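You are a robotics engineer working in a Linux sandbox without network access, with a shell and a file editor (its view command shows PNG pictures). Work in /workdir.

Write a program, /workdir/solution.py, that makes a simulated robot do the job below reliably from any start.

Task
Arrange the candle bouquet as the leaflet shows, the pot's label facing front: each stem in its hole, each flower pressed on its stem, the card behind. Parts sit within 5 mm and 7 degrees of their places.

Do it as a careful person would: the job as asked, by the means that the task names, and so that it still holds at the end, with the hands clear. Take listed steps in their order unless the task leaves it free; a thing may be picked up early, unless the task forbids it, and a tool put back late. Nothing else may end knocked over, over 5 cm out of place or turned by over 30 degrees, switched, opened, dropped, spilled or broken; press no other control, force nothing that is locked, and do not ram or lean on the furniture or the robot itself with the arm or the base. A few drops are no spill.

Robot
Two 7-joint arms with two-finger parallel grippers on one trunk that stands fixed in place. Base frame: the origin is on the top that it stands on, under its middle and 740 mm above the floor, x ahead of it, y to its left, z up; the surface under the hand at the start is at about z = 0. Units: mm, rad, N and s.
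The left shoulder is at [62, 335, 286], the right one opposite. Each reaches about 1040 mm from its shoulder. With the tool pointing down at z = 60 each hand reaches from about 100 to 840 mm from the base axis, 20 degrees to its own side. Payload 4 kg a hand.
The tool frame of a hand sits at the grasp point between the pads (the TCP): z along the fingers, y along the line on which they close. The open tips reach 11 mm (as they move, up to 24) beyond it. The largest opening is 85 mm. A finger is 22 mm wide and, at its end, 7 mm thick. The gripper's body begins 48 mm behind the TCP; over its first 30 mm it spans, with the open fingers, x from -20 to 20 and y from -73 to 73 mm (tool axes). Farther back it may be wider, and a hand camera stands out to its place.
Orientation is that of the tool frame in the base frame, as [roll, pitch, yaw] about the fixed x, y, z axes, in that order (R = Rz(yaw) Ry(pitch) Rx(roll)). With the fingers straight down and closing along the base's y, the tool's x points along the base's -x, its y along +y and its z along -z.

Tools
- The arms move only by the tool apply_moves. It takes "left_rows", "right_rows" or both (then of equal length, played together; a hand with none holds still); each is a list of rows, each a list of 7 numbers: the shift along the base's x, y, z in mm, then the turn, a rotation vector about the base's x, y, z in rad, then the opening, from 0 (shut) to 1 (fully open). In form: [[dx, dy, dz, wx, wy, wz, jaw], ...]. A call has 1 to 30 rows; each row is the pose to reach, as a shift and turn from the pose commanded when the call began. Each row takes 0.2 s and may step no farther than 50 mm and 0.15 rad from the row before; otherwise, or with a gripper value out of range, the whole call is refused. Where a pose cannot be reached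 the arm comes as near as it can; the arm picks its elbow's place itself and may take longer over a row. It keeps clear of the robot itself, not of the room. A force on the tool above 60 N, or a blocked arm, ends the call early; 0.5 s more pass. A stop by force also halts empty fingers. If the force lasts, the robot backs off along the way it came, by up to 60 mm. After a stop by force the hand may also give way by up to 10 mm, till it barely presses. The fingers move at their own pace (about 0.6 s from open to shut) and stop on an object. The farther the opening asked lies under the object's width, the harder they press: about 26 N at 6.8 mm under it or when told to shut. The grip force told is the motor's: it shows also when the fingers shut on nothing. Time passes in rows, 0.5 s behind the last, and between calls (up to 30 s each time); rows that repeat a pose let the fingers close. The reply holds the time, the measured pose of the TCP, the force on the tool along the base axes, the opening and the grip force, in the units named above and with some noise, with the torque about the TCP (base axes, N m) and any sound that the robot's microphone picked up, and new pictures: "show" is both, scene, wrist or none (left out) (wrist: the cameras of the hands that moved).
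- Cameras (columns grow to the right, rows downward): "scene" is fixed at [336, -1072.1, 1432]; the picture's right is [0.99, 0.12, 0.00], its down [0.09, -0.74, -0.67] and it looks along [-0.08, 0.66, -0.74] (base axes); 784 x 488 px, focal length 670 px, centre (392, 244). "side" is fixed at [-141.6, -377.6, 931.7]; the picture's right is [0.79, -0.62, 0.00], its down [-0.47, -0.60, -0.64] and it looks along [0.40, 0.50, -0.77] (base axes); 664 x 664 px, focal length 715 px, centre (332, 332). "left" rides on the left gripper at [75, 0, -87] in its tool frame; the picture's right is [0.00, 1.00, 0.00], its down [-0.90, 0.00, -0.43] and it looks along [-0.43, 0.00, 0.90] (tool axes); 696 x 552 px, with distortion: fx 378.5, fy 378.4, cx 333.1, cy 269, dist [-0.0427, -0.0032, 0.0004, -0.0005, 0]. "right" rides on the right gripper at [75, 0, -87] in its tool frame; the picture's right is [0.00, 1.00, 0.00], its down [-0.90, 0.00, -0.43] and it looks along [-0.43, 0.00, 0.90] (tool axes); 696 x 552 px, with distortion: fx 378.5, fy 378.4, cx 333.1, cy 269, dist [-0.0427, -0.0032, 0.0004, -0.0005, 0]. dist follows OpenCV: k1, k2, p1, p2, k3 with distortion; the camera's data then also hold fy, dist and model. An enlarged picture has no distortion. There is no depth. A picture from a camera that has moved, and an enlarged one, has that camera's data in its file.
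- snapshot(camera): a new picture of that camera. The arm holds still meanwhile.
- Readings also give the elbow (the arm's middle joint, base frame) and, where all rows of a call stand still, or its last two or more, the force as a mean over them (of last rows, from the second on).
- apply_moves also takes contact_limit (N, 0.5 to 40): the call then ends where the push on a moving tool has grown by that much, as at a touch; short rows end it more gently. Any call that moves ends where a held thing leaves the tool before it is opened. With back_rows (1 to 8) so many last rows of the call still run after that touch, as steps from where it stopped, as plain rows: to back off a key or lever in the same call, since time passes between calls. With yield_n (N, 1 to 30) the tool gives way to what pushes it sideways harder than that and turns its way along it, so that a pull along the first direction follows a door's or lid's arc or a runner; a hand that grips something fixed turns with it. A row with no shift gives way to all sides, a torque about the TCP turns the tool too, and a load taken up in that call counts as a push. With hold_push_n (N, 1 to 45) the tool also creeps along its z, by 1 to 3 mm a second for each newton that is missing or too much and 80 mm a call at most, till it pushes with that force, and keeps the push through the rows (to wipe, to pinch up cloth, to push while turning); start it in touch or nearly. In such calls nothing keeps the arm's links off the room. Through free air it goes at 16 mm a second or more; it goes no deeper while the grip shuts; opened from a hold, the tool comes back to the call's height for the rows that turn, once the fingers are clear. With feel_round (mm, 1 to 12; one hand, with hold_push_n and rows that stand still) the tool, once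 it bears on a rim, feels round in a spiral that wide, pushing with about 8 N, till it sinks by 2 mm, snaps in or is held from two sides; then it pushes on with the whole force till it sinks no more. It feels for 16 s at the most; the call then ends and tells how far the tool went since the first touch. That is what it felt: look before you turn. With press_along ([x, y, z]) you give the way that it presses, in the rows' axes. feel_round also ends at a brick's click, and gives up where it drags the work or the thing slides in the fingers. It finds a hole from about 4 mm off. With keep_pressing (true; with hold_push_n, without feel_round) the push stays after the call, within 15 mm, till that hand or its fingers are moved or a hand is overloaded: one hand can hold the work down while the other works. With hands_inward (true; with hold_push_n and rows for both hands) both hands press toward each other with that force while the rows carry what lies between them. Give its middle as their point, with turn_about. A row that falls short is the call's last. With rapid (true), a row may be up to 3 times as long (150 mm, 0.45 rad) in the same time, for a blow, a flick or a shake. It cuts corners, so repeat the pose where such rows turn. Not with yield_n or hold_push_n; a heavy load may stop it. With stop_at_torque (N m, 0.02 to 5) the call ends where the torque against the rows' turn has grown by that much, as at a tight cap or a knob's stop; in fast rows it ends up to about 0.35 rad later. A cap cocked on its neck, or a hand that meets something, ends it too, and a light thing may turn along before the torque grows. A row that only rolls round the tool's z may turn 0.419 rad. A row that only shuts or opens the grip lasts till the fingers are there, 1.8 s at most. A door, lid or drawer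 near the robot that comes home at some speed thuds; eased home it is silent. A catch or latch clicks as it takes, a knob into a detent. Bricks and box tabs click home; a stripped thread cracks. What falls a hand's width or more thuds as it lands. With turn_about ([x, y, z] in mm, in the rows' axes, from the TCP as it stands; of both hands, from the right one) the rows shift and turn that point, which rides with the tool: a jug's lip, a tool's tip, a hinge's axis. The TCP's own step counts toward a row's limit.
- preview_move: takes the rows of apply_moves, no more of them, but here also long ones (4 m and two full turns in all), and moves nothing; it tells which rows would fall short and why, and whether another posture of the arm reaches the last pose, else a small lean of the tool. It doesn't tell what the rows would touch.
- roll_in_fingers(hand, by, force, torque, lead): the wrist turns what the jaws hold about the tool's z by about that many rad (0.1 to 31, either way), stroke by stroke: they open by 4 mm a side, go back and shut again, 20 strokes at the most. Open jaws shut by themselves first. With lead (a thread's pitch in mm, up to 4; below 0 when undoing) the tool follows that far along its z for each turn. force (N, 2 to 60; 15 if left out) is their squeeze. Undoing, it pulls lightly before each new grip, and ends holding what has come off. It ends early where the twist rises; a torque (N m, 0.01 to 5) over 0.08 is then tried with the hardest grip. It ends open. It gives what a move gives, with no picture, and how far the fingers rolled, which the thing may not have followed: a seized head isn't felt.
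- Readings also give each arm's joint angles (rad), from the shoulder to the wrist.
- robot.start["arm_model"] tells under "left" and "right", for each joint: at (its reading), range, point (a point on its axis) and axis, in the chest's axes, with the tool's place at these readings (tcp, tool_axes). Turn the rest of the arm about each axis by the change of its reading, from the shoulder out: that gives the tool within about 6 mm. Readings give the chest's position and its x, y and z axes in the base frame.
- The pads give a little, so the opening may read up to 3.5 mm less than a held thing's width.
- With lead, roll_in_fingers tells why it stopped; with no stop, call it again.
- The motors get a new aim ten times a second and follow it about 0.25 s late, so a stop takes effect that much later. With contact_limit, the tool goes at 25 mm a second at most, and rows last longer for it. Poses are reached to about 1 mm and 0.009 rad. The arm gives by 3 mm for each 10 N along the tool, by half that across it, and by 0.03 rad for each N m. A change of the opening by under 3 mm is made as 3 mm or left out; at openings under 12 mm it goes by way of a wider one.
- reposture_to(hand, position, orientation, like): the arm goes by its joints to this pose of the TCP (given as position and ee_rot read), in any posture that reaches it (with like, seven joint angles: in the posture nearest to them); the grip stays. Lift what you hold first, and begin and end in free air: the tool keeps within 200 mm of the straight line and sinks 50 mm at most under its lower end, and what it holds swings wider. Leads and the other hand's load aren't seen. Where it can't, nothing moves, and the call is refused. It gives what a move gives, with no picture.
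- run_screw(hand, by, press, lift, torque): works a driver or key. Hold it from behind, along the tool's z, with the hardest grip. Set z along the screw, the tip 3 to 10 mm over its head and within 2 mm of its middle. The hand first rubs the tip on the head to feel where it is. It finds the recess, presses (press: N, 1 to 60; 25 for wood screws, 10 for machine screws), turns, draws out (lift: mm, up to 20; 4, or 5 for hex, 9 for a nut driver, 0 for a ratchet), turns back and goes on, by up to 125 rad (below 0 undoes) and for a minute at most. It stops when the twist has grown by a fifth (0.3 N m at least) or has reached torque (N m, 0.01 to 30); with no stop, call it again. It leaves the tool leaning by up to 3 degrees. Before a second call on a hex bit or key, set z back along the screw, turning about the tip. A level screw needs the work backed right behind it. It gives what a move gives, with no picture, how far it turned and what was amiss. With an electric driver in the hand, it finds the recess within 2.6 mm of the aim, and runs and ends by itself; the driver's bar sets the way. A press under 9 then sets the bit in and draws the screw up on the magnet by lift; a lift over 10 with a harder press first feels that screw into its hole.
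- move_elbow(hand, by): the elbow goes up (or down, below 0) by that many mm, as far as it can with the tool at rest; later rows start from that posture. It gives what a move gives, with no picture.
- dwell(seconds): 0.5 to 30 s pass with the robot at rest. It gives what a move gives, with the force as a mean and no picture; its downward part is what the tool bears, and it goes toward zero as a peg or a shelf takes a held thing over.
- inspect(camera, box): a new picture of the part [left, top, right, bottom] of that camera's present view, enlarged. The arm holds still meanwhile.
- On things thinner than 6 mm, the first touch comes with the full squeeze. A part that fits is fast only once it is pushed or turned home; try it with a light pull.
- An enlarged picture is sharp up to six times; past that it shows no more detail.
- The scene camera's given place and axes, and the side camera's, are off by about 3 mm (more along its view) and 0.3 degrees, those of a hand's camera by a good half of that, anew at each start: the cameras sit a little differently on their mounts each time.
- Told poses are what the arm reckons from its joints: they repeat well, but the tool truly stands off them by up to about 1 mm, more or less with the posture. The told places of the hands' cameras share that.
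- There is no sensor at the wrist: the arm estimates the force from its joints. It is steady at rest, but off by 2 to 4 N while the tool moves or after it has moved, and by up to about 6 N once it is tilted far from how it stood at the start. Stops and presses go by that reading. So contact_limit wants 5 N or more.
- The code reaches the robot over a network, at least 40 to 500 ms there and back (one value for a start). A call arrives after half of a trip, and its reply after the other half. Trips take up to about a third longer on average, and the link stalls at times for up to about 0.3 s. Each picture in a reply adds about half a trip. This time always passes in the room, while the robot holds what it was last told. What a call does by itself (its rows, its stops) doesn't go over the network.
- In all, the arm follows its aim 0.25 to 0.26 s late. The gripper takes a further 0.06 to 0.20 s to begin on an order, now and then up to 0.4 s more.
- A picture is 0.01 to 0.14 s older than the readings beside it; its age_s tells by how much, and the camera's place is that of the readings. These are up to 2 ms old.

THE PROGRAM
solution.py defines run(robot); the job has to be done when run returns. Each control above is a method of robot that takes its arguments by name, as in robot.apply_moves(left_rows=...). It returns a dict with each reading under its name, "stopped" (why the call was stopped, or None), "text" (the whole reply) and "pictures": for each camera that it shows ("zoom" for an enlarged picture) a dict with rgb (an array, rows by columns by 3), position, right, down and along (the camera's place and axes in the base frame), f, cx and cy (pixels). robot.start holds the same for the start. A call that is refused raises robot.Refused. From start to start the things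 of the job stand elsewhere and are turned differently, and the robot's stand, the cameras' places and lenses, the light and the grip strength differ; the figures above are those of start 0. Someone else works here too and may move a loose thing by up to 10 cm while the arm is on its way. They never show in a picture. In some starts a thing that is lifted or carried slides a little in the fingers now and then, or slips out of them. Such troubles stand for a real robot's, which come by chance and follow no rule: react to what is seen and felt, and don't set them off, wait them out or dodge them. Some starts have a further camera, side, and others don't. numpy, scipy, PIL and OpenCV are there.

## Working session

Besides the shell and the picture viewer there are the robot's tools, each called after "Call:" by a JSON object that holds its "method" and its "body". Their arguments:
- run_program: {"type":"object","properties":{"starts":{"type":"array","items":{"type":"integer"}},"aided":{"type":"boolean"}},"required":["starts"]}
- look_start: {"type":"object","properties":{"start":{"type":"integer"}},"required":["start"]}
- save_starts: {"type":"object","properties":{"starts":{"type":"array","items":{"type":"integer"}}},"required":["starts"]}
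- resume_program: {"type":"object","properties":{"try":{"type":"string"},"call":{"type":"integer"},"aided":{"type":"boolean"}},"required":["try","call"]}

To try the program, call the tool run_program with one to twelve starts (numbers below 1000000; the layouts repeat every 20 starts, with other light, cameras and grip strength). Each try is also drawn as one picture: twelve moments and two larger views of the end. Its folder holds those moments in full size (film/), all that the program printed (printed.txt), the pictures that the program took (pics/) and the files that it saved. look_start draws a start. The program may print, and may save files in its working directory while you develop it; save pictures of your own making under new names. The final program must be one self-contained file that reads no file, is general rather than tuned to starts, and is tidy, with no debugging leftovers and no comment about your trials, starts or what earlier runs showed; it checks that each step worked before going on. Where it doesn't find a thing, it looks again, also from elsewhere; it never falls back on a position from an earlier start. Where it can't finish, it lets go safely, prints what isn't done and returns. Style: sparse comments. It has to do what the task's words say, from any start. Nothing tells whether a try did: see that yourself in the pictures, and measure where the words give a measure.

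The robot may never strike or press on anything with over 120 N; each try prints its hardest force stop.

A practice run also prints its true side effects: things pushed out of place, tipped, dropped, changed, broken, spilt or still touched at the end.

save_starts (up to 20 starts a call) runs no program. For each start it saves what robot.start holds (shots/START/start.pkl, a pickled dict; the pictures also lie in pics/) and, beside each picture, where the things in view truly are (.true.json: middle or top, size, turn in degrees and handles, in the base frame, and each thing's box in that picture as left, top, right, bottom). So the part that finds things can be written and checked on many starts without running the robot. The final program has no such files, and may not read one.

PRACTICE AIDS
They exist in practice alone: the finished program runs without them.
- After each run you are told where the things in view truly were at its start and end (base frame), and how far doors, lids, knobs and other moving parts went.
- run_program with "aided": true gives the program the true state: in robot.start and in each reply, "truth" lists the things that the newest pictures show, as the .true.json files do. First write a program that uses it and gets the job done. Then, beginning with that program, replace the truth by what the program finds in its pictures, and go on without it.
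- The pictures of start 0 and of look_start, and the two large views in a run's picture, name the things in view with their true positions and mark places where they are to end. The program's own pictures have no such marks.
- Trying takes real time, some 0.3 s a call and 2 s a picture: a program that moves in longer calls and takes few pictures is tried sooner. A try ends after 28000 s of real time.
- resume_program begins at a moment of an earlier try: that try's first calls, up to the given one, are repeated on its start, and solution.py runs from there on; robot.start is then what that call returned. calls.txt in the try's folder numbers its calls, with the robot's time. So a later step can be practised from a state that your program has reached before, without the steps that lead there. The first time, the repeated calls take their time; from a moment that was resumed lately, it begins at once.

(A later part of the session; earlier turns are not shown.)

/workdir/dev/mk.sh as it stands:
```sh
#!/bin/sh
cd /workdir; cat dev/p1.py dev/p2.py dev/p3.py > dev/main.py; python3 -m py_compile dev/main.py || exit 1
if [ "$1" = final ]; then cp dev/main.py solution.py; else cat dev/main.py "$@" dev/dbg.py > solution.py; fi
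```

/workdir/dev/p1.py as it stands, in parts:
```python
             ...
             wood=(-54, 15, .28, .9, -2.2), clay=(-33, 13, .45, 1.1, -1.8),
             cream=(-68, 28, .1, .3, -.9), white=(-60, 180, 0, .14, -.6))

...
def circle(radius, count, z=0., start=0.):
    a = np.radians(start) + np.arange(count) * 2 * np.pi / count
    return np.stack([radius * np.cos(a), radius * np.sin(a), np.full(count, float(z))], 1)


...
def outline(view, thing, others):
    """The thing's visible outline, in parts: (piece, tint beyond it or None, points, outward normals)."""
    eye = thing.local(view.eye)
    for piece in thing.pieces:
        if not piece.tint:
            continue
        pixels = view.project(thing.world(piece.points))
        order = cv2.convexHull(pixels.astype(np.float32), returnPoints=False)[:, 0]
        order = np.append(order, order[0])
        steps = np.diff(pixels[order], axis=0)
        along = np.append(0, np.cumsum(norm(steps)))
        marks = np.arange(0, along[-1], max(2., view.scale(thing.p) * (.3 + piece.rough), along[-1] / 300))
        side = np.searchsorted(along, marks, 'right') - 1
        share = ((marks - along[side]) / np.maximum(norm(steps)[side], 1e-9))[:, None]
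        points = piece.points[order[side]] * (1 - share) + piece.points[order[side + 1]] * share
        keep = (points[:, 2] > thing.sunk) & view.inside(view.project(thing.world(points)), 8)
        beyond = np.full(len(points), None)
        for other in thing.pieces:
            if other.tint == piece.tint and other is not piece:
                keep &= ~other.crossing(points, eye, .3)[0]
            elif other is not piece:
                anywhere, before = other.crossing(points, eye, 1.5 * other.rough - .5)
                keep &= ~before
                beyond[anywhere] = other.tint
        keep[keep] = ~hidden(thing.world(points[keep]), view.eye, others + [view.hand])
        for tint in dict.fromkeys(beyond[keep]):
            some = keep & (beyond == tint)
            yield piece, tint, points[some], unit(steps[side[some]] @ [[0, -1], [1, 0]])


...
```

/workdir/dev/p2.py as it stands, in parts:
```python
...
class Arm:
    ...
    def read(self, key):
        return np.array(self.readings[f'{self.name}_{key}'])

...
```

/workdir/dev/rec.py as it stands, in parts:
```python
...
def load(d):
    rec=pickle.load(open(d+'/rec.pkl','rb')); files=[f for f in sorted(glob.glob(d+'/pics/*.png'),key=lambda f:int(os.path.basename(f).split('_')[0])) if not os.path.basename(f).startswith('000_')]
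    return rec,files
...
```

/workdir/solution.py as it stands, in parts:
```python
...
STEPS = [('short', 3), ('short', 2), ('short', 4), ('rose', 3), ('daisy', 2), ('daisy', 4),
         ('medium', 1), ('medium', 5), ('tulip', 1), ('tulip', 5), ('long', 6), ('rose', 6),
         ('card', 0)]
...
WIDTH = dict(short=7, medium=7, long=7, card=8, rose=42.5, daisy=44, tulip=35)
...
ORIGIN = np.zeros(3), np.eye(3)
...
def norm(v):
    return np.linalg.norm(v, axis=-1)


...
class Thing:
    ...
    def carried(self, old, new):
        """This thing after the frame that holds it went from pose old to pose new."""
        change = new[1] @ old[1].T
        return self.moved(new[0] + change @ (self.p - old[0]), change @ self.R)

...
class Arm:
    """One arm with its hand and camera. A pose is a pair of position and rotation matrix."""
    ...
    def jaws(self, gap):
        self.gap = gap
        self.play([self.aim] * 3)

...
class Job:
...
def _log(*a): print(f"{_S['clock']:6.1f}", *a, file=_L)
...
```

```bash
cd /workdir/dev; sed -n 1,300p p3.py
```

```text
# ---------------------------------------------------------------- the job

def grips(kind):
    """Ways to hold a part, as (cost, pose of the tool in the part's frame)."""
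    liked = 22 if kind in FLOWERS else 15
    for yaw, tilt in product(range(0, 360, 15), (0, 15, 22, 30, 45, 65, 90, 130)):
        height = dict(rose=36, daisy=33, tulip=37, short=67).get(kind, LENGTH[kind] - 6)
        if tilt > 45:
            height = 30 if kind in FLOWERS else .6 * LENGTH[kind]
        elif kind == 'card' and yaw % 180 == 0 and tilt == 45:
            height = 115
        elif kind == 'card' and yaw % 180 != 90 or kind in FLOWERS and tilt < liked:
            continue
        yield abs(tilt - liked) / 20, (height * UP, tool(yaw, tilt))


def heading(R):
    return np.degrees(np.arctan2(R[1, 0], R[0, 0]))


class Job:
    def __init__(self, robot):
        readings = dict(robot.start)
        self.robot, self.arms = robot, [Arm(robot, name, readings) for name in ('left', 'right')]
        self.fixtures = [Thing('post', [0, 0, 0])] + [Thing('post', [*arm.shoulder[:2], 0]) for arm in self.arms]
        self.fence, self.board, self.floor = np.zeros((0, 3)), None, 150
        self.pot, self.loose, self.placed = None, [], {}
        self.home = {arm: (np.array([400., 200 * arm.side, 390]), tool(180)) for arm in self.arms}
        self.failures, self.random = Counter(), np.random.default_rng(0)

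    # ---- what is where

    def due(self):
        return next((step for step in STEPS if step not in self.placed), None)

    def missing(self, kind):
        """How many parts of a kind are neither in the pot nor known to be elsewhere."""
        return (sum(step[0] == kind for step in STEPS if step not in self.placed)
                - sum(part.kind == kind for part in self.loose))

    def parts(self, *but):
        return ([part for part in self.loose if part not in but]
                + [part.carried(ORIGIN, self.pot.pose) for step, part in self.placed.items() if step not in but])

    def things(self, *but):
        return [thing for thing in self.fixtures + [self.pot] if thing and thing not in but] + self.parts(*but)

    def obstacles(self, arm, *but):
        others = [thing for other in self.arms if other is not arm for thing in other.body(other.pose)]
        return np.vstack([self.fence] + [thing.cloud() for thing in self.things(*but) + others])

    def note(self, step, part):
        self.placed[step] = part.carried(self.pot.pose, ORIGIN)

    def stem_in(self, hole):
        return next(step for step in STEPS if step[1] == hole)

    def seat(self, step):
        """The part where it belongs, upright."""
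        kind, hole = step
        foot = self.pot.world(HOLES[hole]) - HOLE_DEPTH * UP
        if kind in FLOWERS:
            return Thing(kind, foot + (LENGTH[self.stem_in(hole)[0]] - SOCKET_DEPTH) * UP, self.pot.R)
        return Thing(kind, foot, self.pot.R, HOLE_DEPTH + 1)

    def whim(self):
        """A random cost, so that a step that has failed is tried another way."""
        return self.random.uniform(0, .3 * min(self.failures[self.due()], 3))

    # ---- getting about

    def travel(self, arm, p, R):
        """Goes up, over and down, no higher than it takes to pass everything."""
        cloud, here, routes = self.obstacles(arm), arm.pose, []
        for height in max(here[0][2], p[2]) + np.arange(0, 320, 20):
            a, b = (np.append(here[0][:2], height), here[1]), (np.append(p[:2], height), R)
            poses = arm.line(a, b, 15)
            room = min(arm.posture(*pose)[0] for pose in poses)
            free = min(clearance(cloud, arm.body(pose), self.floor) for pose in [a] + poses)
            routes.append((min(free, 18) + 2 * np.clip(room, -2, 0), -height, a, b))
            if routes[-1][0] >= 18:
                break
        for pose in max(routes, key=lambda route: route[:2])[2:] + ((p, R),):
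            if norm(pose[0] - arm.pose[0]) > 2 or norm((pose[1] - arm.pose[1]).ravel()) > .03:
                arm.trim()
                arm.move(*pose)
                if arm.readings['stopped'] or norm(pose[0] - arm.pose[0]) > 15:
                    raise Mishap('the arm was stopped on its way')

    def park(self, arm):
        self.travel(arm, *self.home[arm])
        arm.unwind()

    def use(self, arm):
        for other in self.arms:
            if other is not arm:
                self.park(other)

    def withdraw(self):
        """Frees the empty hands and lifts both straight up, wherever they are."""
        for arm in self.arms:
            arm.aim = arm.pose
            if not arm.load and arm.read('grip_force') > 2:
                arm.jaws(arm.read('finger_gap') + 16)
            if arm.pose[0][2] < 370:
                arm.move(np.append(arm.pose[0][:2], 380), step=20)
            arm.unwind()

    def go_see(self, arm, target, merit, distances):
        """Brings the camera to the free viewpoint on target whose sight line has the most merit."""
        self.use(arm)
        cloud, options = self.obstacles(arm), []
        for yaw, tilt, distance in product(range(0, 360, 15), (-22, 0, 22), distances):
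            R = tool(yaw, tilt)
            sight = R @ unit(np.array([-.3, 0, 1]))
            p = target - distance * sight - R @ CAMERA
            room = arm.posture(p, R)[0]
            if room > 0:
                options.append((merit(sight, R) + min(room, 1) - distance / 500 + self.whim(), p, R))
        for _, p, R in sorted(options, key=lambda option: -option[0]):
            if clearance(cloud, arm.body((p, R), 85), self.floor) > 20:
                self.travel(arm, p, R)
                if not arm.load and arm.gap < 85:
                    arm.jaws(85)
                return
        raise Mishap('there is no place to look from')

    def look_round(self, arm, points, count, distances, margin=25, blocking=()):
        """Views of the points from sides that differ as much as they can."""
        target, seen, views = (points.min(0) + points.max(0)) / 2, [], []

        def merit(sight, R):
            novelty = min([norm((R - old).ravel()) / 2 + norm(sight - way) for way, old in seen] or [R[0, 0]])
            return novelty - 2 * hidden(points, target - distances[0] * sight, blocking).mean()

        for _ in range(count):
            self.go_see(arm, target, merit, distances)
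            views.append(arm.look(points, margin))
            seen.append((unit(target - views[-1].eye), arm.pose[1]))
        return views

    def overview(self):
        """Views of each half of the board."""
        return [view for arm in self.arms for view in self.look_round(
            arm, self.board + grid((-200, 200), (0, 400 * arm.side), [0]), 3, (360, 420))]

    def measure(self, thing, view, others, play, least, *about):
        """The thing as it is seen, searching wider if need be; None if it is not there."""
        for wider in (1, 3):
            seen, (match,) = fit(thing, [view], others, wider * np.array(play), *about)
            if match > least:
                return seen

    # ---- the pot

    def spot_pot(self, views):
        places = grid(np.arange(100, 750, 3), np.arange(-600, 600, 3), [self.pot.p[2] if self.pot else 73])
        for _, pot in search(Thing('pot', ORIGIN[0]), views, places, range(-30, 30, 5), .3)[:1]:
            near = pot.p + grid(np.arange(-6, 7, 1.5), np.arange(-6, 7, 1.5), [0])
            return search(pot, views, near, range(-30, 30, 2), 0)[0][1]

    def find_pot(self):
        for x, y, z in ((400, 200, 390), (480, 200, 380), (330, 420, 390), (300, 200, 390)):
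            views = []
            for arm in self.arms:
                self.travel(arm, np.array([x, y * arm.side, z], float), tool(180))
                views.append(arm.look())
            pot = self.spot_pot(views)
            if pot:
                self.pot = pot
                self.home = {arm: (np.array([max(pot.p[0] + 45, 340), pot.p[1] + 330 * arm.side, 390]), tool(180))
                             for arm in self.arms}
                return
        raise Mishap('the pot was not found')

    def calibrate(self, arm):
        """Measures the camera's colour cast and how it sits on the hand, from views of the pot."""
        self.park(arm)
        whole = arm.look()
        board = self.pot.world(np.vstack([circle(r, 60, -POT_HEIGHT) for r in (110, 130, 150)]))
        board = board[~hidden(board, whole.eye, [self.pot, whole.hand]) & whole.inside(whole.project(board))]
        colours = whole.colours(whole.project(board)[None])[0] * whole.white
        greyest = np.argsort(np.ptp(colours, axis=1) / (colours.sum(1) + 1))[:len(colours) // 2]
        arm.white = np.median(colours[greyest], 0)
        views = self.look_round(arm, self.pot.world(circle(70, 12)), 4, (240, 280), 12)
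        play, x = np.array([2, 2, 2, .004, .004, .004, 5, 5, 5, .1]), np.zeros(10)

        def posed(x):
            for view in views:
                view.set_mount((x * play)[:6])
            return self.pot.moved(self.pot.p + (x * play)[6:9], turn(x[9] * play[9] * UP) @ self.pot.R)

        def errors(x):
            pot = posed(x)
            return np.concatenate([edge_errors(view, pot, e) for view, e in zip(views, edges)])

        for reach in (5, 4, 2.5, 1.2, .7):
            pot = posed(x)
            edges = [find_edges(view, pot, [], reach) for view in views]
            x = adjust(errors, np.vstack(edges)[:, 9], x, 1.5 + 4 * reach)
        if np.mean((abs(errors(x)) < 3) * np.vstack(edges)[:, 9]) < .7:
            raise Mishap('the pot was not seen well')
        arm.mount, self.pot = (x * play)[:6], posed(x)

    def track_pot(self, arm):
        """Measures the pot afresh from where the hand is."""
        view = arm.look(self.pot.world(circle(70, 12)))
        others = self.parts() + arm.body(view.hand.pose)[1:]
        pot = self.measure(self.pot, view, others, [3, 3, .5, .01, .01, 2], .7)
        if not pot or norm(pot.p - self.pot.p) > 20:
            raise Mishap('the pot is not where it was')
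        self.pot = pot

    def find_label(self):
        """Numbers the pot's holes so that hole 3 is the one over the label."""
        patch = np.vstack([circle(r, 36, z, 180)[[-1, 0, 1]] for z, r in ((-32, 74), (-42, 72))])
        for degrees in (0, 60, -60, 120, -120, 180):
            pot = self.pot.moved(self.pot.p, spin(degrees) @ self.pot.R)
            for arm in sorted(self.arms, key=lambda arm: arm.side * pot.R[1, 0]):
                self.go_see(arm, pot.world(patch).mean(0), lambda sight, R: 6 * sight @ pot.R[:, 0], (170, 220))
                view = arm.look(pot.world(np.vstack([patch, HOLES])))
                seen = np.nan_to_num([view.tinted(pot.world(patch)[None], tint)[..., 3] for tint in ('cream', 'clay')])
                if seen[0].mean() > max(seen[1].mean(), .3):
                    self.pot = pot
                    return self.track_pot(arm)
                if seen[1].mean() > .5:
                    break
        raise Mishap('the label was not found')

    def turn_pot(self, degrees):
        """Turns the pot on the spot, with two fingertips of each hand against its rim."""
        for arm in self.arms:
            self.park(arm)
        for arm in self.arms:
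            cloud, yaw, arm.gap = self.obstacles(arm, self.pot), 180 + 90 * arm.side - degrees / 2, 40
            out = spin(yaw) @ [-1, 0, 0]
            poses = [(self.pot.p + (96 + tilt / 4) * out + 5 * UP, tool(yaw, tilt)) for tilt in (0, 12, 24)]
            pose = max(poses, key=lambda pose: clearance(cloud, arm.body((pose[0] - 8 * out, pose[1])), self.floor))
            if clearance(cloud, arm.body(pose), self.floor) < 3:
                raise Mishap('there is no room to turn the pot')
            self.travel(arm, *pose)
        rows = [[0, 0, 0, 0, 0, float(a), 40 / 85] for a in np.radians(degrees) * np.clip(np.arange(-9, 21) / 18, 0, 1)]
        right = self.arms[1]
        right.readings.update(self.robot.apply_moves(left_rows=rows, right_rows=rows, hold_push_n=12, hands_inward=True,
                                                     turn_about=(self.pot.p - right.pose[0]).tolist()))
        for arm in self.arms:
            arm.aim = arm.pose
            arm.move(arm.aim[0] + 12 * unit((arm.aim[0] - self.pot.p) * [1, 1, 0]))
        self.pot = self.pot.moved(self.pot.p, spin(degrees) @ self.pot.R)
        self.withdraw()

    def face_front(self):
        for _ in range(8):
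            self.find_label()
            if abs(heading(self.pot.R)) < 4:
                return
            self.turn_pot(np.clip(-heading(self.pot.R), -45, 45))
            self.find_pot()
        raise Mishap('the pot could not be turned to the front')

    # ---- the loose parts

    def survey(self):
        """Finds the parts in their racks and on their pegs."""
        self.floor = self.pot.p[2] - POT_HEIGHT
        self.board = np.append(self.pot.p[:2], self.floor)
        slope = grid([0], np.arange(-330, 330, 15), np.arange(0, 290, 10))
        self.fence = self.board + np.vstack([slope + slope[:, 2:] * [.7, 0, 0] + [163, 0, 0],
                                             grid([400], np.arange(-560, 560, 25), np.arange(0, 600, 25)),
                                             grid(np.arange(-150, 400, 25), [-570, 570], np.arange(0, 600, 25))])
        views, found = self.overview(), []
        area = self.board + grid(np.arange(-200, 170, 2), np.arange(-440, 440, 2), [0])
        area = area[norm((area - self.pot.p)[:, :2]) > 85]
        for kind in LENGTH:
            standing = Thing(kind, ORIGIN[0], sunk=-1 if kind in FLOWERS else RACK_DEPTH + 1)
            places = area + (PEG_HEIGHT if kind in FLOWERS else 1) * UP
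            found += search(standing, views, places, range(-90, 90, 15) if kind == 'card' else [0], .4)
        for _, part in sorted(found, key=lambda item: -item[0]):
            if self.missing(part.kind) and all(norm(other.p - part.p) > 25 for other in self.loose):
                part, matches = fit(part, views, self.things(), [4, 4, .6, 1, 1, 10])
                if sorted(matches)[-2] > .4:
                    self.loose.append(part)
                    self.fixtures.append(Thing('peg' if part.kind in FLOWERS else 'rack', [*part.p[:2], self.floor]))

    def look_closely(self, guess):
        """Measures a part from three sides; None if the guess was wrong."""
        points = guess.ends.mean(0) + np.outer([-.5, 0, .5], guess.top - guess.p)
        arm = max(self.arms, key=lambda arm: arm.side * (guess.middle - self.board)[1] + 100 * self.whim())
        views = self.look_round(arm, points, 3, (220, 270), 35, self.things())
        for view in views:
            view.ignore(self.parts())
        reach = np.arange(-1, 1.01, .04) * (LENGTH[guess.kind] / 2 + 30)
        found = [fit(part, views, self.things(), [2, 2, 2, *[300 / LENGTH[part.kind]] * 2, 8], part.middle, part.R)
                 for part in hunt(guess.kind, views, guess.middle + grid(reach, reach, reach), self.random)[:2]]
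        for part, matches in sorted(found, key=lambda item: -sum(item[1])):
            if sorted(matches)[-2] > .5:
                return part
```

```bash
cd /workdir/dev; sed -n 300,600p p3.py; cat x1.py; ls /workdir /workdir/runs 2>/dev/null | head -80
```

```text
    def find_missing(self):
        """Finds parts that have fallen or been moved."""
        views = None
        for kind in LENGTH:
            while self.missing(kind):
                views = views or self.overview()
                for view in views:
                    view.ignore(self.parts())
                places = self.board + grid(np.arange(-260, 180, 5), np.arange(-480, 480, 5), np.arange(-10, 170, 6))
                places = places[(norm((places - self.pot.p)[:, :2]) > 70) | (places[:, 2] > self.pot.p[2] - 3)]
                part = next(filter(None, map(self.look_closely, hunt(kind, views, places, self.random)[:3])), None)
                if not part:
                    raise Mishap(f'a {kind} was not found')
                self.loose.append(part)

    # ---- planning

    def crowding(self, arm, pose, gaps, cloud, floor):
        """The cost of bringing the hand down to a pose among the obstacles; infinite if there is no room."""
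        free = min(clearance(cloud, [arm.hand((pose[0] + rise * UP, pose[1]), gap)], floor)
                   for rise, gap in [(4, gaps[0])] + [(rise, gaps[1]) for rise in (4, 30, 60, 100)])
        return max(0, 14 - free) / 8 if free > 3 else np.inf

    def cheapest(self, options, extra):
        """The (cost, pose) that is cheapest once its extra cost is added."""
        best = np.inf, None
        for cost, pose in sorted(options, key=lambda option: option[0]):
            if cost < best[0]:
                best = min(best, (cost + extra(pose), pose), key=lambda option: option[0])
        return best

    def awkwardness(self, arm, p, R):
        room = min(arm.posture(p + rise * UP, R)[0] for rise in (0, 140))
        return 1 - min(room, 1) + (1 - R[0, 0]) / 10 + self.whim() if room > 0 else np.inf

    def placing(self, arm, seat, load, cloud):
        """The best way to bring a load (given in the tool frame) to a seat, as (cost, tool pose)."""
        options = []
        for degrees in (0, 180) if seat.kind == 'card' else range(0, 360, 15):
            R = seat.R @ spin(degrees) @ load.R.T
            p = seat.p - R @ load.p
            options.append((self.awkwardness(arm, p, R) + .5 * (degrees > 0), (p, R)))
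        gaps = WIDTH[seat.kind], opening(seat.kind)
        return self.cheapest(options, lambda pose: self.crowding(arm, pose, gaps, cloud, self.floor))

    def picking(self, arm, part, seat):
        """The best way to take a part, if possible such that it can go to its seat, as (cost, tool pose)."""
        cloud, gaps, options = self.obstacles(arm, part), (WIDTH[part.kind], opening(part.kind)), []
        for cost, (p, R) in grips(part.kind):
            p, R = part.world(p), part.R @ R
            p[2] += max(0, part.bottom - Thing('finger', p, R, pieces=hand_shape(int(gaps[0]))[:1]).bottom)
            options.append((cost + self.awkwardness(arm, p, R), (p, R)))

        def extra(pose):
            cost = self.crowding(arm, pose, gaps, cloud, min(self.floor, part.bottom))
            if cost < np.inf:
                cost += min(self.placing(arm, seat, part.carried(pose, ORIGIN), cloud)[0], AWKWARD)
            return cost
        return self.cheapest(options, extra)

    # ---- one step

    def pick(self, step):
        kind, seat, plans = step[0], self.seat(step), []
        part = min((part for part in self.loose if part.kind == kind), key=lambda part: norm(part.p - seat.p))
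        for arm in sorted(self.arms, key=lambda arm: arm.side * (self.pot.p[1] - part.p[1])):
            self.use(arm)
            plans.append((*self.picking(arm, part, seat), arm))
            if plans[-1][0] < AWKWARD:
                break
        _, pose, arm = min(plans, key=lambda plan: plan[0])
        try:
            if not pose:
                raise Mishap('it cannot be reached')
            self.use(arm)
            self.take(arm, part, *pose)
        finally:
            self.loose.remove(part)
        return arm

    def take(self, arm, part, p, R):
        kind, rise = part.kind, max(part.ends[:, 2].max() - p[2], 0) + 50
        arm.gap = opening(kind)
        self.travel(arm, p + rise * UP, R)
        view = arm.look(part.ends, 25)
        seen = self.measure(part, view, self.things(part), [4, 4, .6, 1.5, 1.5, 8], .6 if part.sunk > -np.inf else .45)
        if not seen or norm(seen.middle - part.middle) > 15:
            raise Mishap('it is not where it was')
        p, R = seen.world(part.local(p)), seen.R @ part.R.T @ R
        arm.settle(p + (rise - 20) * UP, R)
        lying = kind not in FLOWERS and abs(part.axis[2]) < .5
        if arm.lower(rise - 20 + 2 * lying, 7 if lying else 10, 5):
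            if arm.pose[0][2] > p[2] + 4:
                raise Mishap('the fingers hit something')
            arm.move(arm.pose[0] + .7 * UP)
        if kind in FLOWERS:
            arm.jaws(WIDTH[kind] + 2)
            arm.squeeze(WIDTH[kind])
        else:
            arm.jaws(0)
        if abs(arm.read('finger_gap') - WIDTH[kind] + 1.5) > (6 if kind in FLOWERS else 3.5):
            raise Mishap('the fingers missed it')
        arm.hold(seen)
        arm.load.sunk = -np.inf

    def set_down(self, arm):
        """Lays the load on a free patch of the board, as flat as the grip allows."""
        self.use(arm)
        kind, cloud = arm.load.kind, self.obstacles(arm)
        spots = self.board + grid((-60, -20, 20, 60), np.arange(-330, 331, 20), [0])
        room = np.array([norm((cloud - spot)[:, :2]).min() + 20 * self.whim() for spot in spots])
        for tilt, i, way in product((90, 60, 30, 0), peaks(room, spots, 4, 50), (0, 20, -20, 60, -60, 90, -90, 180)):
            rest = Thing(kind, ORIGIN[0], spin(way) @ turn([0, np.radians(tilt), 0]))
            rest.p = spots[i] - rest.middle * [1, 1, 0] - rest.bottom * UP
            pose = clearance(cloud, [rest], -np.inf) > 12 and self.placing(arm, rest, arm.load, cloud)[1]
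            if pose:
                self.travel(arm, pose[0] + 25 * UP, pose[1])
                arm.lower(25, 7)
                arm.let_go()
                return self.withdraw()
        raise Mishap('there is no place to set it down')

    def check_load(self, arm):
        """Measures how the part sits in the fingers; tells whether that is much as it was thought."""
        view, before = arm.look(arm.held().ends, 20), arm.load
        seen = self.measure(arm.held(view.hand.pose), view, [], [1, .8, 3, 2, 4, 1], .42, *view.hand.pose)
        if not seen:
            raise Mishap('it is not seen in the fingers')
        arm.hold(seen, view.hand.pose)
        return norm(arm.load.p - before.p) < 9 and angle(arm.load.axis, before.axis) < 7

    def check_placed(self, arm, step, points, margin):
        """Measures a part in the pot, which may lean a little in its hole; None if it is not seen."""
        view, pivot = arm.look(points, margin), self.pot.world(HOLES[step[1]]) - HOLE_DEPTH / 2 * UP
        others = self.parts(step) + arm.body(view.hand.pose)[1:]
        part, (match,) = fit(self.seat(step), [view], others, [.4, .4, .5, 1.5, 1.5, 5], pivot)
        if match > .45:
            self.note(step, part)
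            return part

    def aim(self, arm, foot):
        """The tool pose at which the load stands upright with its foot at a point."""
        R = swing(arm.held().axis, UP) @ arm.pose[1]
        if arm.load.kind == 'card':
            R = spin(90 - (heading(self.pot.R.T @ R @ arm.load.R) + 90) % 180) @ R
        return foot - R @ arm.load.p, R

    def hover(self, arm, step):
        """Holds the load over its place and measures both."""
        self.use(arm)
        for _ in range(3):
            pose = self.placing(arm, self.seat(step), arm.load, self.obstacles(arm))[1]
            if not pose:
                self.set_down(arm)
                raise Mishap('it has to be taken another way')
            p, R = pose
            if step[0] in FLOWERS:
                p = p + (SOCKET_DEPTH + 25) * UP
            else:  # with the foot seen against the hole's bright ring
                sight = R @ (CAMERA - arm.load.p)
                p = p + (HOLE_DEPTH + 5) * UP + 25 * sight / max(sight[2], .7 * norm(sight))
            self.travel(arm, p, R)
            if self.check_load(arm):
                break
        self.track_pot(arm)

    def insert(self, arm, step):
        """Lowers the load into its hole or over its stem's tip; after a miss it measures again."""
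        above, depth, limit = (8, 7, 8) if step[0] in FLOWERS else (12, HOLE_DEPTH + 1, 12)
        for aside in (0, 0, 2.5, -2.5):
            arm.move(arm.pose[0] + 36 * UP, step=12)
            self.hover(arm, step)
            mouth = self.pot.world(HOLES[step[1]])
            if step[0] in FLOWERS:
                below = self.stem_in(step[1])
                stem = self.check_placed(arm, below, self.seat(below).top - np.outer([0, 25], UP), 15)
                if not stem:
                    self.review([below])
                    continue
                mouth = stem.top
            arm.settle(*self.aim(arm, mouth + above * UP + aside * unit(arm.pose[1][:, 0] * [1, 1, 0])))
            arm.lower(above + depth, limit, 2.5)
            if arm.held().p[2] < mouth[2] - .45 * depth or 'snap' in arm.heard:
                return
        raise Mishap('it does not go in')

    def press(self, arm, step):
        """Pushes a flower down its stem till it snaps on."""
        p, R = self.aim(arm, self.seat(step).p)
        for depth in (-4, 3, 5, 7, 9, 11):
            if 'snap' in arm.heard or arm.read('ft_force')[2] > 28:
                break
            arm.move(p - depth * UP, R, step=2)
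        arm.move(arm.pose[0] + UP)

    def do(self, step):
        arm = next((arm for arm in self.arms if arm.load), None) or self.pick(step)
        seat, flower, arm.heard = self.seat(step), step[0] in FLOWERS, ''
        if not flower or norm(arm.held().p - seat.p) > 8:
            self.insert(arm, step)
        if flower:
            self.press(arm, step)
        arm.let_go()
        arm.move(arm.pose[0] + (seat.top[2] - arm.pose[0][2] + 55) * UP, step=20)
        if flower and 'snap' not in arm.heard:
            raise Mishap('it did not snap on')
        self.note(step, seat)
        if not self.check_placed(arm, step, seat.ends, 25):
            self.review([step])

    def review(self, steps):
        """Measures parts in the pot from four sides; one that is not in its place counts as not done."""
        points = np.vstack([self.seat(step).ends for step in steps] + [self.pot.world(circle(60, 6))])
        views = [view for arm in self.arms for view in self.look_round(arm, points, 2, (250, 300))]
        pot, matches = fit(self.pot, views, self.parts(), [3, 3, .5, .01, .01, 2])
        if sorted(matches)[-2] < .6 or abs(heading(pot.R)) > 5:
            raise Mishap('the pot is not where it was')
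        self.pot = pot
        for step in steps:
            seat = self.seat(step)
            part, matches = fit(seat, views, self.parts(step), [2, 2, 2, 1.5, 1.5, 4], seat.middle)
            askew = seat.kind == 'card' and abs(heading(seat.R.T @ part.R)) > 5
            if max(matches) < .45 or norm(part.middle - seat.middle) > 7 or askew:
                del self.placed[step]
                raise Mishap(f'the {seat.kind} is not in its place')

    # ---- the whole

    def prepare(self):
        self.pot = None
        self.find_pot()
        for arm in self.arms:
            self.calibrate(arm)
        self.survey()
        self.face_front()

    def recover(self):
        """After a mishap: finds the pot again, and sets down a load that has failed twice or is not due."""
        self.find_pot()
        self.face_front()
        step = self.due()
        for arm in self.arms:
            if arm.load and (self.failures[step] % 2 == 0 or arm.load.kind != step[0]):
                self.set_down(arm)

    def advance(self):
        """Goes on from the present state to the end."""
        self.withdraw()
        if self.loose or self.placed:
            self.recover()
        else:
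            self.prepare()
        while self.due():
            if not any(arm.load for arm in self.arms):
                self.find_missing()
            self.do(self.due())
        self.review([step for step in STEPS if step[0] not in STEMS])

    def stand_back(self):
        self.withdraw()
        for arm in self.arms:
            if arm.load:
                self.set_down(arm)
            self.park(arm)

    def attempt(self, action):
        try:
            action()
            return True
        except (Mishap, self.robot.Refused) as trouble:
            step = self.due()
            self.failures[step] += 1
            print(f'{describe(step)}: {trouble}')
            return False

    def work(self):
        done = False
        while not done and max(self.failures.values(), default=0) < ATTEMPTS:
            done = self.attempt(self.advance)
        if not self.attempt(self.stand_back):
            self.attempt(self.stand_back)
        left = [describe(step) for step in STEPS if step not in self.placed] or [describe(None)]
        print('The bouquet is arranged.' if done else 'Not done: ' + ', '.join(left))


def describe(step):
    if not step:
        return 'the last check'
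    return f"{step[0]}{' stem' * (step[0] in STEMS)} at hole {step[1]}"


def run(robot):
    Job(robot).work()


def _work(self):
    import pickle
    from PIL import Image
    self.find_pot()
    for arm in self.arms:
        self.calibrate(arm)
    self.survey()
    L, R = self.arms
    for step in (('long', 6), ('card', 0)):
        arm = self.pick(step)
        self.travel(arm, self.pot.p + [0, 130, 260], tool(180))
        T = tool(90, 40)
        self.travel(R, self.pot.p + [0, -150, 290] - T @ CAMERA, T)
        part = arm.held()
        for i, pts in enumerate(([part.p, part.top], [part.p], [part.at(LENGTH[step[0]] - 20)])):
            v = R.look(np.array(pts), 15)
            pickle.dump((v.picture, part.p, part.R), open(f'{step[0]}{i}.pkl', 'wb')); Image.fromarray(v.picture['rgb']).save(f'{step[0]}{i}.png')
        self.park(R)
        try:
            self.plant(arm, step)
            self.note(step, self.seat(step))
        except Mishap:
            arm.lower(40, 25); self.let_go(arm)
        arm.move(arm.pose[0] + 60 * UP)
Job.work = _work
/workdir:
dev
pics
runs
shots
solution.py
start0

/workdir/runs:
002_start0
003_start0
004_start5
005_start5
006_start5
007_start0
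007_start1
007_start2
007_start3
007_start5
007_start8
008_start5
009_start10
009_start11
009_start12
009_start13
009_start14
009_start15
009_start16
009_start17
009_start4
009_start6
009_start7
009_start9
010_start5
011_start5
012_start0
012_start5
013_start5
014_start0
014_start5
015_start21
015_start22
015_start23
015_start24
015_start26
015_start27
015_start28
015_start29
017_start22
017_start26
017_start28
017_start29
```

View /workdir/start0/pics/000_side.png

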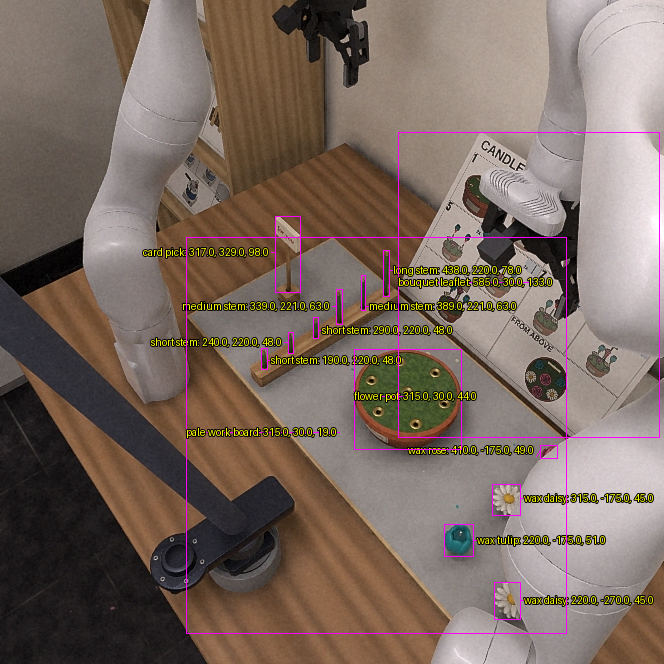

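```bash
cd /workdir; cat dev/t9.py; ls runs/017_start29 runs/017_start29/film; grep -v '    \.' runs/017_start29/log.txt | head -60
```

```text
import sys; sys.path.insert(0,'dev')
from rec import *
ims=[]
for d,ns in (('runs/017_start22',[18]),('runs/017_start28',[33]),('runs/017_start29',[18,57])):
    rec,files=load(d); sv=[r for r in rec if r[0]=='survey'][-1]; pot=thing(sv[2])
    for n in ns:
        pic=loadpic(files[n]); k=0 if 'left' in files[n] or True else 1
        f=[r[2] for r in rec if r[0]=='fit' and r[1]=='track_pot'][0]['views'][0]
        v=M.View(pic,M.Thing('hand',[0,0,2000],pieces=M.hand_shape(85)[:1]),np.zeros(6),f['white'])
        im=pic['rgb'].copy()
        for z in range(-20,-60,-5):
            r=68+10*(z+61)/49-1
            P=pot.world(M.circle(r,72,z,180)[np.arange(-9,10)]); px=v.project(P)
            for p in px: cv2.circle(im,tuple(p.astype(int).tolist()),2,(0,255,255) if z!=-40 else (255,255,0),-1)
            if z==-40:
                c=v.tints(px[None],'clay')[0]; l=np.log(c[:,:3]+.025); a,b=l[:,0]-l[:,1],l[:,2]-l[:,1]
                print(d,n,'clay',c[::2,3],'sat',np.hypot(a,b)[::2],'hue',np.degrees(np.arctan2(b,a))[9].round(),'br',l.mean(1)[9].round(2))
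        ims.append(im[:300])
mont(ims,2)
runs/017_start29:
calls.txt
film
film.png
log.txt
pics
printed.txt
rec.pkl
solution.py

runs/017_start29/film:
00_0s.png
01_44s.png
02_71s.png
03_119s.png
04_178s.png
05_256s.png
06_320s.png
07_441s.png
08_609s.png
09_794s.png
10_885s.png
11_1025s.png
   0.0 withdraw []
   8.1 find_pot []
  24.0 calibrate ['left']
  55.4   mount [-0.4 -2.3  1.6] [-0.09, -0.12, -0.04] pot [ 315.1 -120.6   73.1] white [204.8 198.6 192.9]
  55.4 calibrate ['right']
  90.5   mount [ 0.7 -0.8  0.5] [-0.13, -0.07, -0.29] pot [ 314.5 -119.7   73.3] white [151.9 145.7 141.1]
  90.5 survey []
  90.5 overview []
 137.9   fit survey tulip pic [12, 13, 14, 15, 16, 17] moved [ 1.5 -0.8  0.2] tilt 0.6 match [ 0. 89.  0. 90. 72. 95.] err [-0.2  1.3  0.5] 0 0.4s
 137.9   fit survey medium pic [12, 13, 14, 15, 16, 17] moved [ 1.4 -0.3  0.1] tilt 1.5 match [50. 85. 90.  0.  0.  0.] err [ 0.2 -0.   0.4] 2 0.3s
 137.9   fit survey rose pic [12, 13, 14, 15, 16, 17] moved [1.5 0.  0. ] tilt 0.1 match [ 0. 97.  0. 85. 78. 96.] err [ 0.1  1.3 -0.2] 0 0.4s
 137.9   fit survey short pic [12, 13, 14, 15, 16, 17] moved [-0.1  1.  -0.1] tilt 0.3 match [56. 67. 67.  0.  3.  0.] err [ 0.3 -0.6  0.2] 0 0.4s
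 137.9   fit survey short pic [12, 13, 14, 15, 16, 17] moved [-0.2  0.7 -0.3] tilt 0.2 match [74. 71. 80.  0.  2.  0.] err [ 0.4 -0.9  0. ] 0 0.4s
 137.9   fit survey short pic [12, 13, 14, 15, 16, 17] moved [-0.2  1.2 -0.1] tilt 0.1 match [56. 73. 81.  0.  0.  0.] err [ 0.3 -0.6  0.2] 0 0.4s
 137.9   fit survey daisy pic [12, 13, 14, 15, 16, 17] moved [ 1.5 -0.5  0.5] tilt 0.9 match [ 0.  0.  0. 81. 92. 74.] err [-0.3 -0.2  0.8] 0 0.3s
 137.9   fit survey rose pic [12, 13, 14, 15, 16, 17] moved [ 0.9 -2.   0.2] tilt 0.3 match [ 0.  0.  0. 96. 88. 95.] err [ 0.3  0.3 -0. ] 0 0.3s
 137.9   fit survey daisy pic [12, 13, 14, 15, 16, 17] moved [2.1 1.3 0. ] tilt 0.4 match [ 0. 83.  0. 99. 67. 79.] err [-0.5  0.5  0.3] 0 0.4s
 137.9   fit survey tulip pic [12, 13, 14, 15, 16, 17] moved [ 1.2 -1.4  0.2] tilt 0.5 match [ 0.  0.  0. 92. 78. 92.] err [-0.5 -0.   0.5] 0 0.4s
 137.9   fit survey medium pic [12, 13, 14, 15, 16, 17] moved [ 0.9 -0.3 -0.4] tilt 1.4 match [54. 92. 87.  0.  0.  0.] err [-0.2 -0.1 -0.1] 2 0.4s
 137.9   fit survey long pic [12, 13, 14, 15, 16, 17] moved [ 4.8 -0.1 -0.1] tilt 1.6 match [59. 91. 95.  0. 12.  0.] err [-0.5  0.2  0.2] 2 0.4s
 137.9   fit survey card pic [12, 13, 14, 15, 16, 17] moved [ 0.3  1.3 -0.1] tilt 2.0 match [61. 94. 83.  0.  0.  0.] err [ 0.2  0.  -0.3] 2 0.4s
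 137.9   found tulip [ 410.  -418.5   24.5] [-0. -0.  1.]
 137.9   found medium [340.   70.   13.4] [-0.  0.  1.]
 137.9   found rose [ 410.  -323.7   24.3] [ 0. -0.  1.]
 137.9   found short [240.4  69.2  13.2] [-0.  0.  1.]
 137.9   found short [190.3  69.   13. ] [0. 0. 1.]
 137.9   found short [290.3  69.5  13.2] [-0. -0.  1.]
 137.9   found daisy [ 220.1 -420.2   24.8] [-0.  0.  1.]
 137.9   found rose [ 315.4 -419.7   24.5] [-0.  0.  1.]
 137.9   found daisy [ 314.7 -324.5   24.3] [-0. -0.  1.]
 137.9   found tulip [ 219.7 -325.1   24.5] [-0.  0.  1.]
 137.9   found medium [389.5  69.9  12.9] [-0.  0.  1.]
 137.9   found long [439.4  70.2  13.2] [-0.  0.  1.]
 137.9   found card [314.8 179.6  13.2] [ 0. -0.  1.]
 137.9 face_front []
 137.9 find_label []
 150.0   fit track_pot pot pic [19] moved [-0.5  0.4  0. ] tilt 0.0 match [98.] err [-0.9  0.7 29.3] 0 0.3s
 150.0 do [('short', 3)]
 150.0 pick [('short', 3)]
 159.3 take ['left']
 170.3   fit take short pic [20] moved [-0.5  0.2 -0.2] tilt 0.2 match [64.] err [-0.  -0.5  0. ] 0 0.2s
 175.4 insert ['left', ('short', 3)]
 176.8 hover ['left', ('short', 3)]
 180.5   fit check_load short pic [21] moved [-0.   0.2 -1.5] tilt 0.5 match [89.] err [ 0.2 -0.2 -0.7] 0 0.2s
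 180.5   fit track_pot pot pic [22] moved [ 1.1 -0.9 -0.5] tilt 0.0 match [100.] err [ 0.2 -0.1 28.8] 0 0.3s
 190.0   fit check_placed short pic [23] moved [-0.1  0.  -0.1] tilt 0.3 match [65.] err [ 0.2 -0.1 -0.3] 0 0.2s
 190.0 do [('short', 2)]
 190.0 pick [('short', 2)]
 190.0 take ['left']
 199.3   fit take short pic [24] moved [-0.6  0.2 -0.2] tilt 0.8 match [93.] err [ 0.1 -0.5 -0. ] 0 0.2s
 204.8 insert ['left', ('short', 2)]
 206.3 hover ['left', ('short', 2)]
 209.5   fit check_load short pic [25] moved [ 0.2 -0.1 -1. ] tilt 1.0 match [86.] err [-0.3 -0.8 -0.6] 1 0.2s
 209.5   fit track_pot pot pic [26] moved [-0.  -0.4  0.4] tilt 0.0 match [100.] err [ 0.2 -0.6 29.1] 0 0.3s
 219.0   fit check_placed short pic [27] moved [-0.2 -0.3 -0.1] tilt 0.4 match [60.] err [ 0.1 -0.5  0. ] 0 0.2s
 219.0 do [('short', 4)]
 219.0 pick [('short', 4)]
 219.0 take ['left']
 228.7   fit take short pic [28] moved [-0.9  0.6 -0.1] tilt 0.5 match [69.] err [-0.3 -0.5 -0.1] 0 0.2s
 233.9 insert ['left', ('short', 4)]
```

```bash
cd /workdir; head -12 runs/017_start22/log.txt | cut -c1-200; python3 - <<'E'
import re
def sub(f,a,b):
    s=open(f).read(); assert s.count(a)==1,(f,a,s.count(a)); open(f,'w').write(s.replace(a,b))
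sub('dev/p1.py',"side = np.searchsorted(along, marks, 'right') - 1","side = np.searchsorted(along[:-1], marks, 'right') - 1")
sub('dev/p1.py',"cream=(-68, 28, .1, .3, -.9), white=(-60, 180, 0, .14, -.6))","cream=(-68, 28, .1, .3, -.9), white=(-60, 180, 0, .14, -.6),\n             paper=(-60, 400, 0, .3, -1.5))")
sub('dev/p3.py',"""        patch = np.vstack([circle(r, 36, z, 180)[[-1, 0, 1]] for z, r in ((-32, 74), (-42, 72))])""",
"""        patch = np.vstack([circle(r, 72, z, 180)[range(-3, 4)] for z, r in ((-22, 75), (-28, 74), (-34, 73))])""")
sub('dev/p3.py',"for tint in ('cream', 'clay')])","for tint in ('paper', 'clay')])")
sub('dev/p3.py',"""        for height in max(here[0][2], p[2]) + np.arange(0, 320, 20):
            a, b = (np.append(here[0][:2], height), here[1]), (np.append(p[:2], height), R)
""","""        for height in np.arange(min(here[0][2], p[2]), 520, 20):
            a, b = [(np.append(q[:2], max(q[2], height)), S) for q, S in (here, (p, R))]
""")
E
cat dev/rec.py dev/common.py
```

```text
   0.0 withdraw []
   6.1     . l 0 [384.9 250.5 376.8] F [ 0.6 -2.3  2. ] g 85.0 0.1 q [ 0.4  0.   0.2  1.6 -0.   1.5  2.9] 
   6.1 find_pot []
   8.1     . l 4 [384.3 250.4 530.2] F [ 2.1 -1.2  0.6] g 85.0 0.1 q [ 0.4  0.1  0.2  1.  -0.   2.   2.9] 
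  12.8     . l 20 [397.1 209.3 529.9] F [-0.3 -0.6  2.2] g 85.0 0.1 q [ 0.6  0.2  0.4  0.9 -0.1  2.   0.4] 
  14.5     . l 5 [400.  199.9 530.4] F [1.5 0.2 0.1] g 85.0 0.0 q [ 0.7  0.2  0.5  0.9 -0.1  2.  -0.3] 
  16.1     . l 4 [400.  200.4 390.1] F [0.1 0.4 1. ] g 85.0 0.1 q [ 0.7  0.1  0.4  1.5 -0.1  1.6 -0.3] 
  21.2     . r 20 [ 392.7 -177.3  396.6] F [-0.9  3.5 -1.5] g 85.0 0.1 q [ 0.6  0.1  0.2  1.4 -0.   1.6  0.2] 
  22.9     . r 5 [ 399.7 -200.1  396.5] F [-1.2  0.9 -1.2] g 85.0 0.1 q [ 0.6  0.1  0.3  1.5 -0.   1.6 -0.3] 
  23.8     . r 1 [ 399.8 -199.9  390.1] F [-0.5  1.   1.2] g 85.0 0.0 q [ 0.6  0.1  0.3  1.5 -0.   1.6 -0.3] 
  23.8 calibrate ['left']
  26.8     . l 4 [408.1 357.2 389.9] F [ 2.8 -1.8  0.2] g 85.0 0.1 q [ 0.5  0.1  0.6  1.5 -0.   1.6  0.1] 
import sys; sys.path.insert(0,'dev')
from common import *
import pickle, main as M
def load(d):
    rec=pickle.load(open(d+'/rec.pkl','rb')); files=[f for f in sorted(glob.glob(d+'/pics/*.png'),key=lambda f:int(os.path.basename(f).split('_')[0])) if not os.path.basename(f).startswith('000_')]
    return rec,files
def thing(t): return t and M.Thing(*t)
def view(v,files):
    return M.View(loadpic(files[v['n']]),M.Thing('hand',v['p'],v['R'],pieces=M.hand_shape(int(np.clip(v['gap'],0,85)))[:7]),v['mount'],v['white'])
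def fits(d):
    rec,files=load(d)
    for r in rec:
        if r[0]=='fit': yield r[1],r[2],files
def refit(f,files,**over):
    vs=[view(v,files) for v in f['views']]; f={**f,**over}; others=[thing(o) for o in f['others']]
    t,m=M.fit(thing(f['thing']),vs,others,f['play'],f['pivot'],f['frame'],**f['k'])
    return t,m,vs,others
def show(f,files,t=None,text=''):
    ims=[]
    for v in f['views']:
        im=draw(M,view(v,files),t or thing(f['out']),[thing(o) for o in f['others']])
        cv2.putText(im,f"{text} {f['thing'][0]} pic{v['n']} m{f['match'][0]:.2f}",(5,25),0,.8,(255,255,255),2); ims.append(im)
    return ims
if __name__=='__main__':
    import re
    ims=[]
    for d in sys.argv[3:]:
        for tag,f,files in fits(d):
            if re.search(sys.argv[1],f"{tag} {f['thing'][0]} pic{f['views'][-1]['n']} "): ims+=show(f,files,text=d.split('start')[1]+' '+tag)
    cols=int(sys.argv[2]); print(len(ims)); mont(ims[:cols*(cols)],cols,w=min(696,1560//cols))
import json,glob,os,sys,numpy as np,cv2
from PIL import Image
np.set_printoptions(precision=2,suppress=True,linewidth=220)
def loadpic(f):
    p=json.load(open(f[:-4]+'.json')); p={k:np.array(v) if isinstance(v,list) else v for k,v in p.items()}; p['rgb']=np.array(Image.open(f).convert('RGB')); return p
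def draw(M,view,thing,others,reach=.7,held=False,zoom=1,im=None):
    if im is None:
        im=cv2.resize(view.picture['rgb'],None,fx=zoom,fy=zoom,interpolation=cv2.INTER_CUBIC)
        im=(255*(im/255.)**.75).astype('uint8')
    e=M.find_edges(view,thing,others,reach)
    if len(e):
        px=view.project(thing.world(e[:,:3])); er=M.edge_errors(view,thing,e)
        for p,r,ee in zip(px,er,e):
            c=(0,255,255) if ee[9] and abs(r)<2 else (255,255,0) if ee[9] else (255,0,0)
            cv2.circle(im,tuple(np.round(((p+.5)*zoom-.5)).astype(int).tolist()),1 ,c,-1)
    return im
def mont(ims,cols,out='dev/m.png',w=None):
    if w: ims=[cv2.resize(i,(w,int(i.shape[0]*w/i.shape[1])),interpolation=cv2.INTER_AREA) for i in ims]
    W=max(i.shape[1] for i in ims);H=max(i.shape[0] for i in ims)
    o=np.zeros((H*((len(ims)+cols-1)//cols),W*cols,3),'uint8')
    for k,i in enumerate(ims): o[k//cols*H:k//cols*H+i.shape[0],k%cols*W:k%cols*W+i.shape[1]]=i
    Image.fromarray(o).save(out)
```

```bash
cd /workdir; cat > dev/ed.py <<'E'
def sub(f,a,b):
    f='/workdir/dev/'+f+'.py'; s=open(f).read(); assert s.count(a)==1,(f,a,s.count(a)); open(f,'w').write(s.replace(a,b))
E
cd dev; python3 - <<'E'
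from ed import sub
sub('p3',"np.arange(min(here[0][2], p[2]), 520, 20)","np.arange(min(here[0][2], p[2], 500), 520, 20)")
sub('p3',"""            routes.append((min(free, 18) + 2 * np.clip(room, -2, 0), -height, a, b))
            if routes[-1][0] >= 18:
                break
        for pose in max(routes, key=lambda route: route[:2])[2:] + ((p, R),):
""","""            routes.append((min(free, 18) + 10 * np.clip(room, -1, 0) - height / 100, a, b))
            if free >= 18 and room >= 0:
                break
        for pose in max(routes, key=lambda route: route[0])[1:] + ((p, R),):
""")
E
cat > drop.py <<'E'


# ======== practice only: lets go of loads on purpose, to exercise the recovery ========
import os as _os
_seed = int(_os.getcwd().split('start')[-1]); _rng = np.random.default_rng(_seed)
_KINDS = __KINDS__
_cand = [s for s in STEPS if s[0] in _KINDS]
_plan = {_cand[i]: _rng.uniform(.05, 1) for i in _rng.choice(len(_cand), min(__N__, len(_cand)), replace=False)}
_hover = Job.hover
def _hover2(self, arm, step):
    if step not in _plan:
        return _hover(self, arm, step)
    share, travel, move = _plan.pop(step), Job.travel, Arm.move
    def fake(self, a, p, R):
        if a is not arm: return travel(self, a, p, R)
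        Job.travel = travel
        legs = []; pose0 = arm.pose
        def note(s, p, R=None, **k): legs.append((p, R)); raise StopIteration
        lo, hi = pose0[0], p
        total = norm(hi - lo)
        def play(s, poses, **k):
            for i, q in enumerate(poses):
                if q[0][2] - lo[2] > 25 and norm((q[0] - hi)[:2]) < (1 - share) * norm((hi - lo)[:2]) + 1 or (share < .15 and q[0][2] - lo[2] > 45):
                    Arm.play = _play
                    _play(s, poses[:i + 1], **k)
                    gap, load, s.load = s.gap, s.load, None
                    _log('DROP', step, 'at', load.carried(ORIGIN, s.pose).p); print('DROP', step, '%.2f' % share, end=' ')
                    s.jaws(WIDTH[step[0]] + 14); s.jaws(gap); s.load = load
                    return _play(s, [s.aim])
            _play(s, poses, **k)
        _play, Arm.play = Arm.play, play
        try: travel(self, a, p, R)
        finally: Arm.play = _play
    Job.travel = fake
    try: return _hover(self, arm, step)
    finally: Job.travel = travel
Job.hover = _hover2
E
cat > mkdrop.sh <<'E'
#!/bin/sh
cd /workdir; sed "s/__KINDS__/$1/; s/__N__/$2/" dev/drop.py > dev/_drop.py; dev/mk.sh dev/_drop.py
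E
chmod +x mkdrop.sh; ./mkdrop.sh "('short','medium','long','rose','daisy','tulip','card')" 2; python3 -m py_compile ../solution.py
```

```text
(no output)
```

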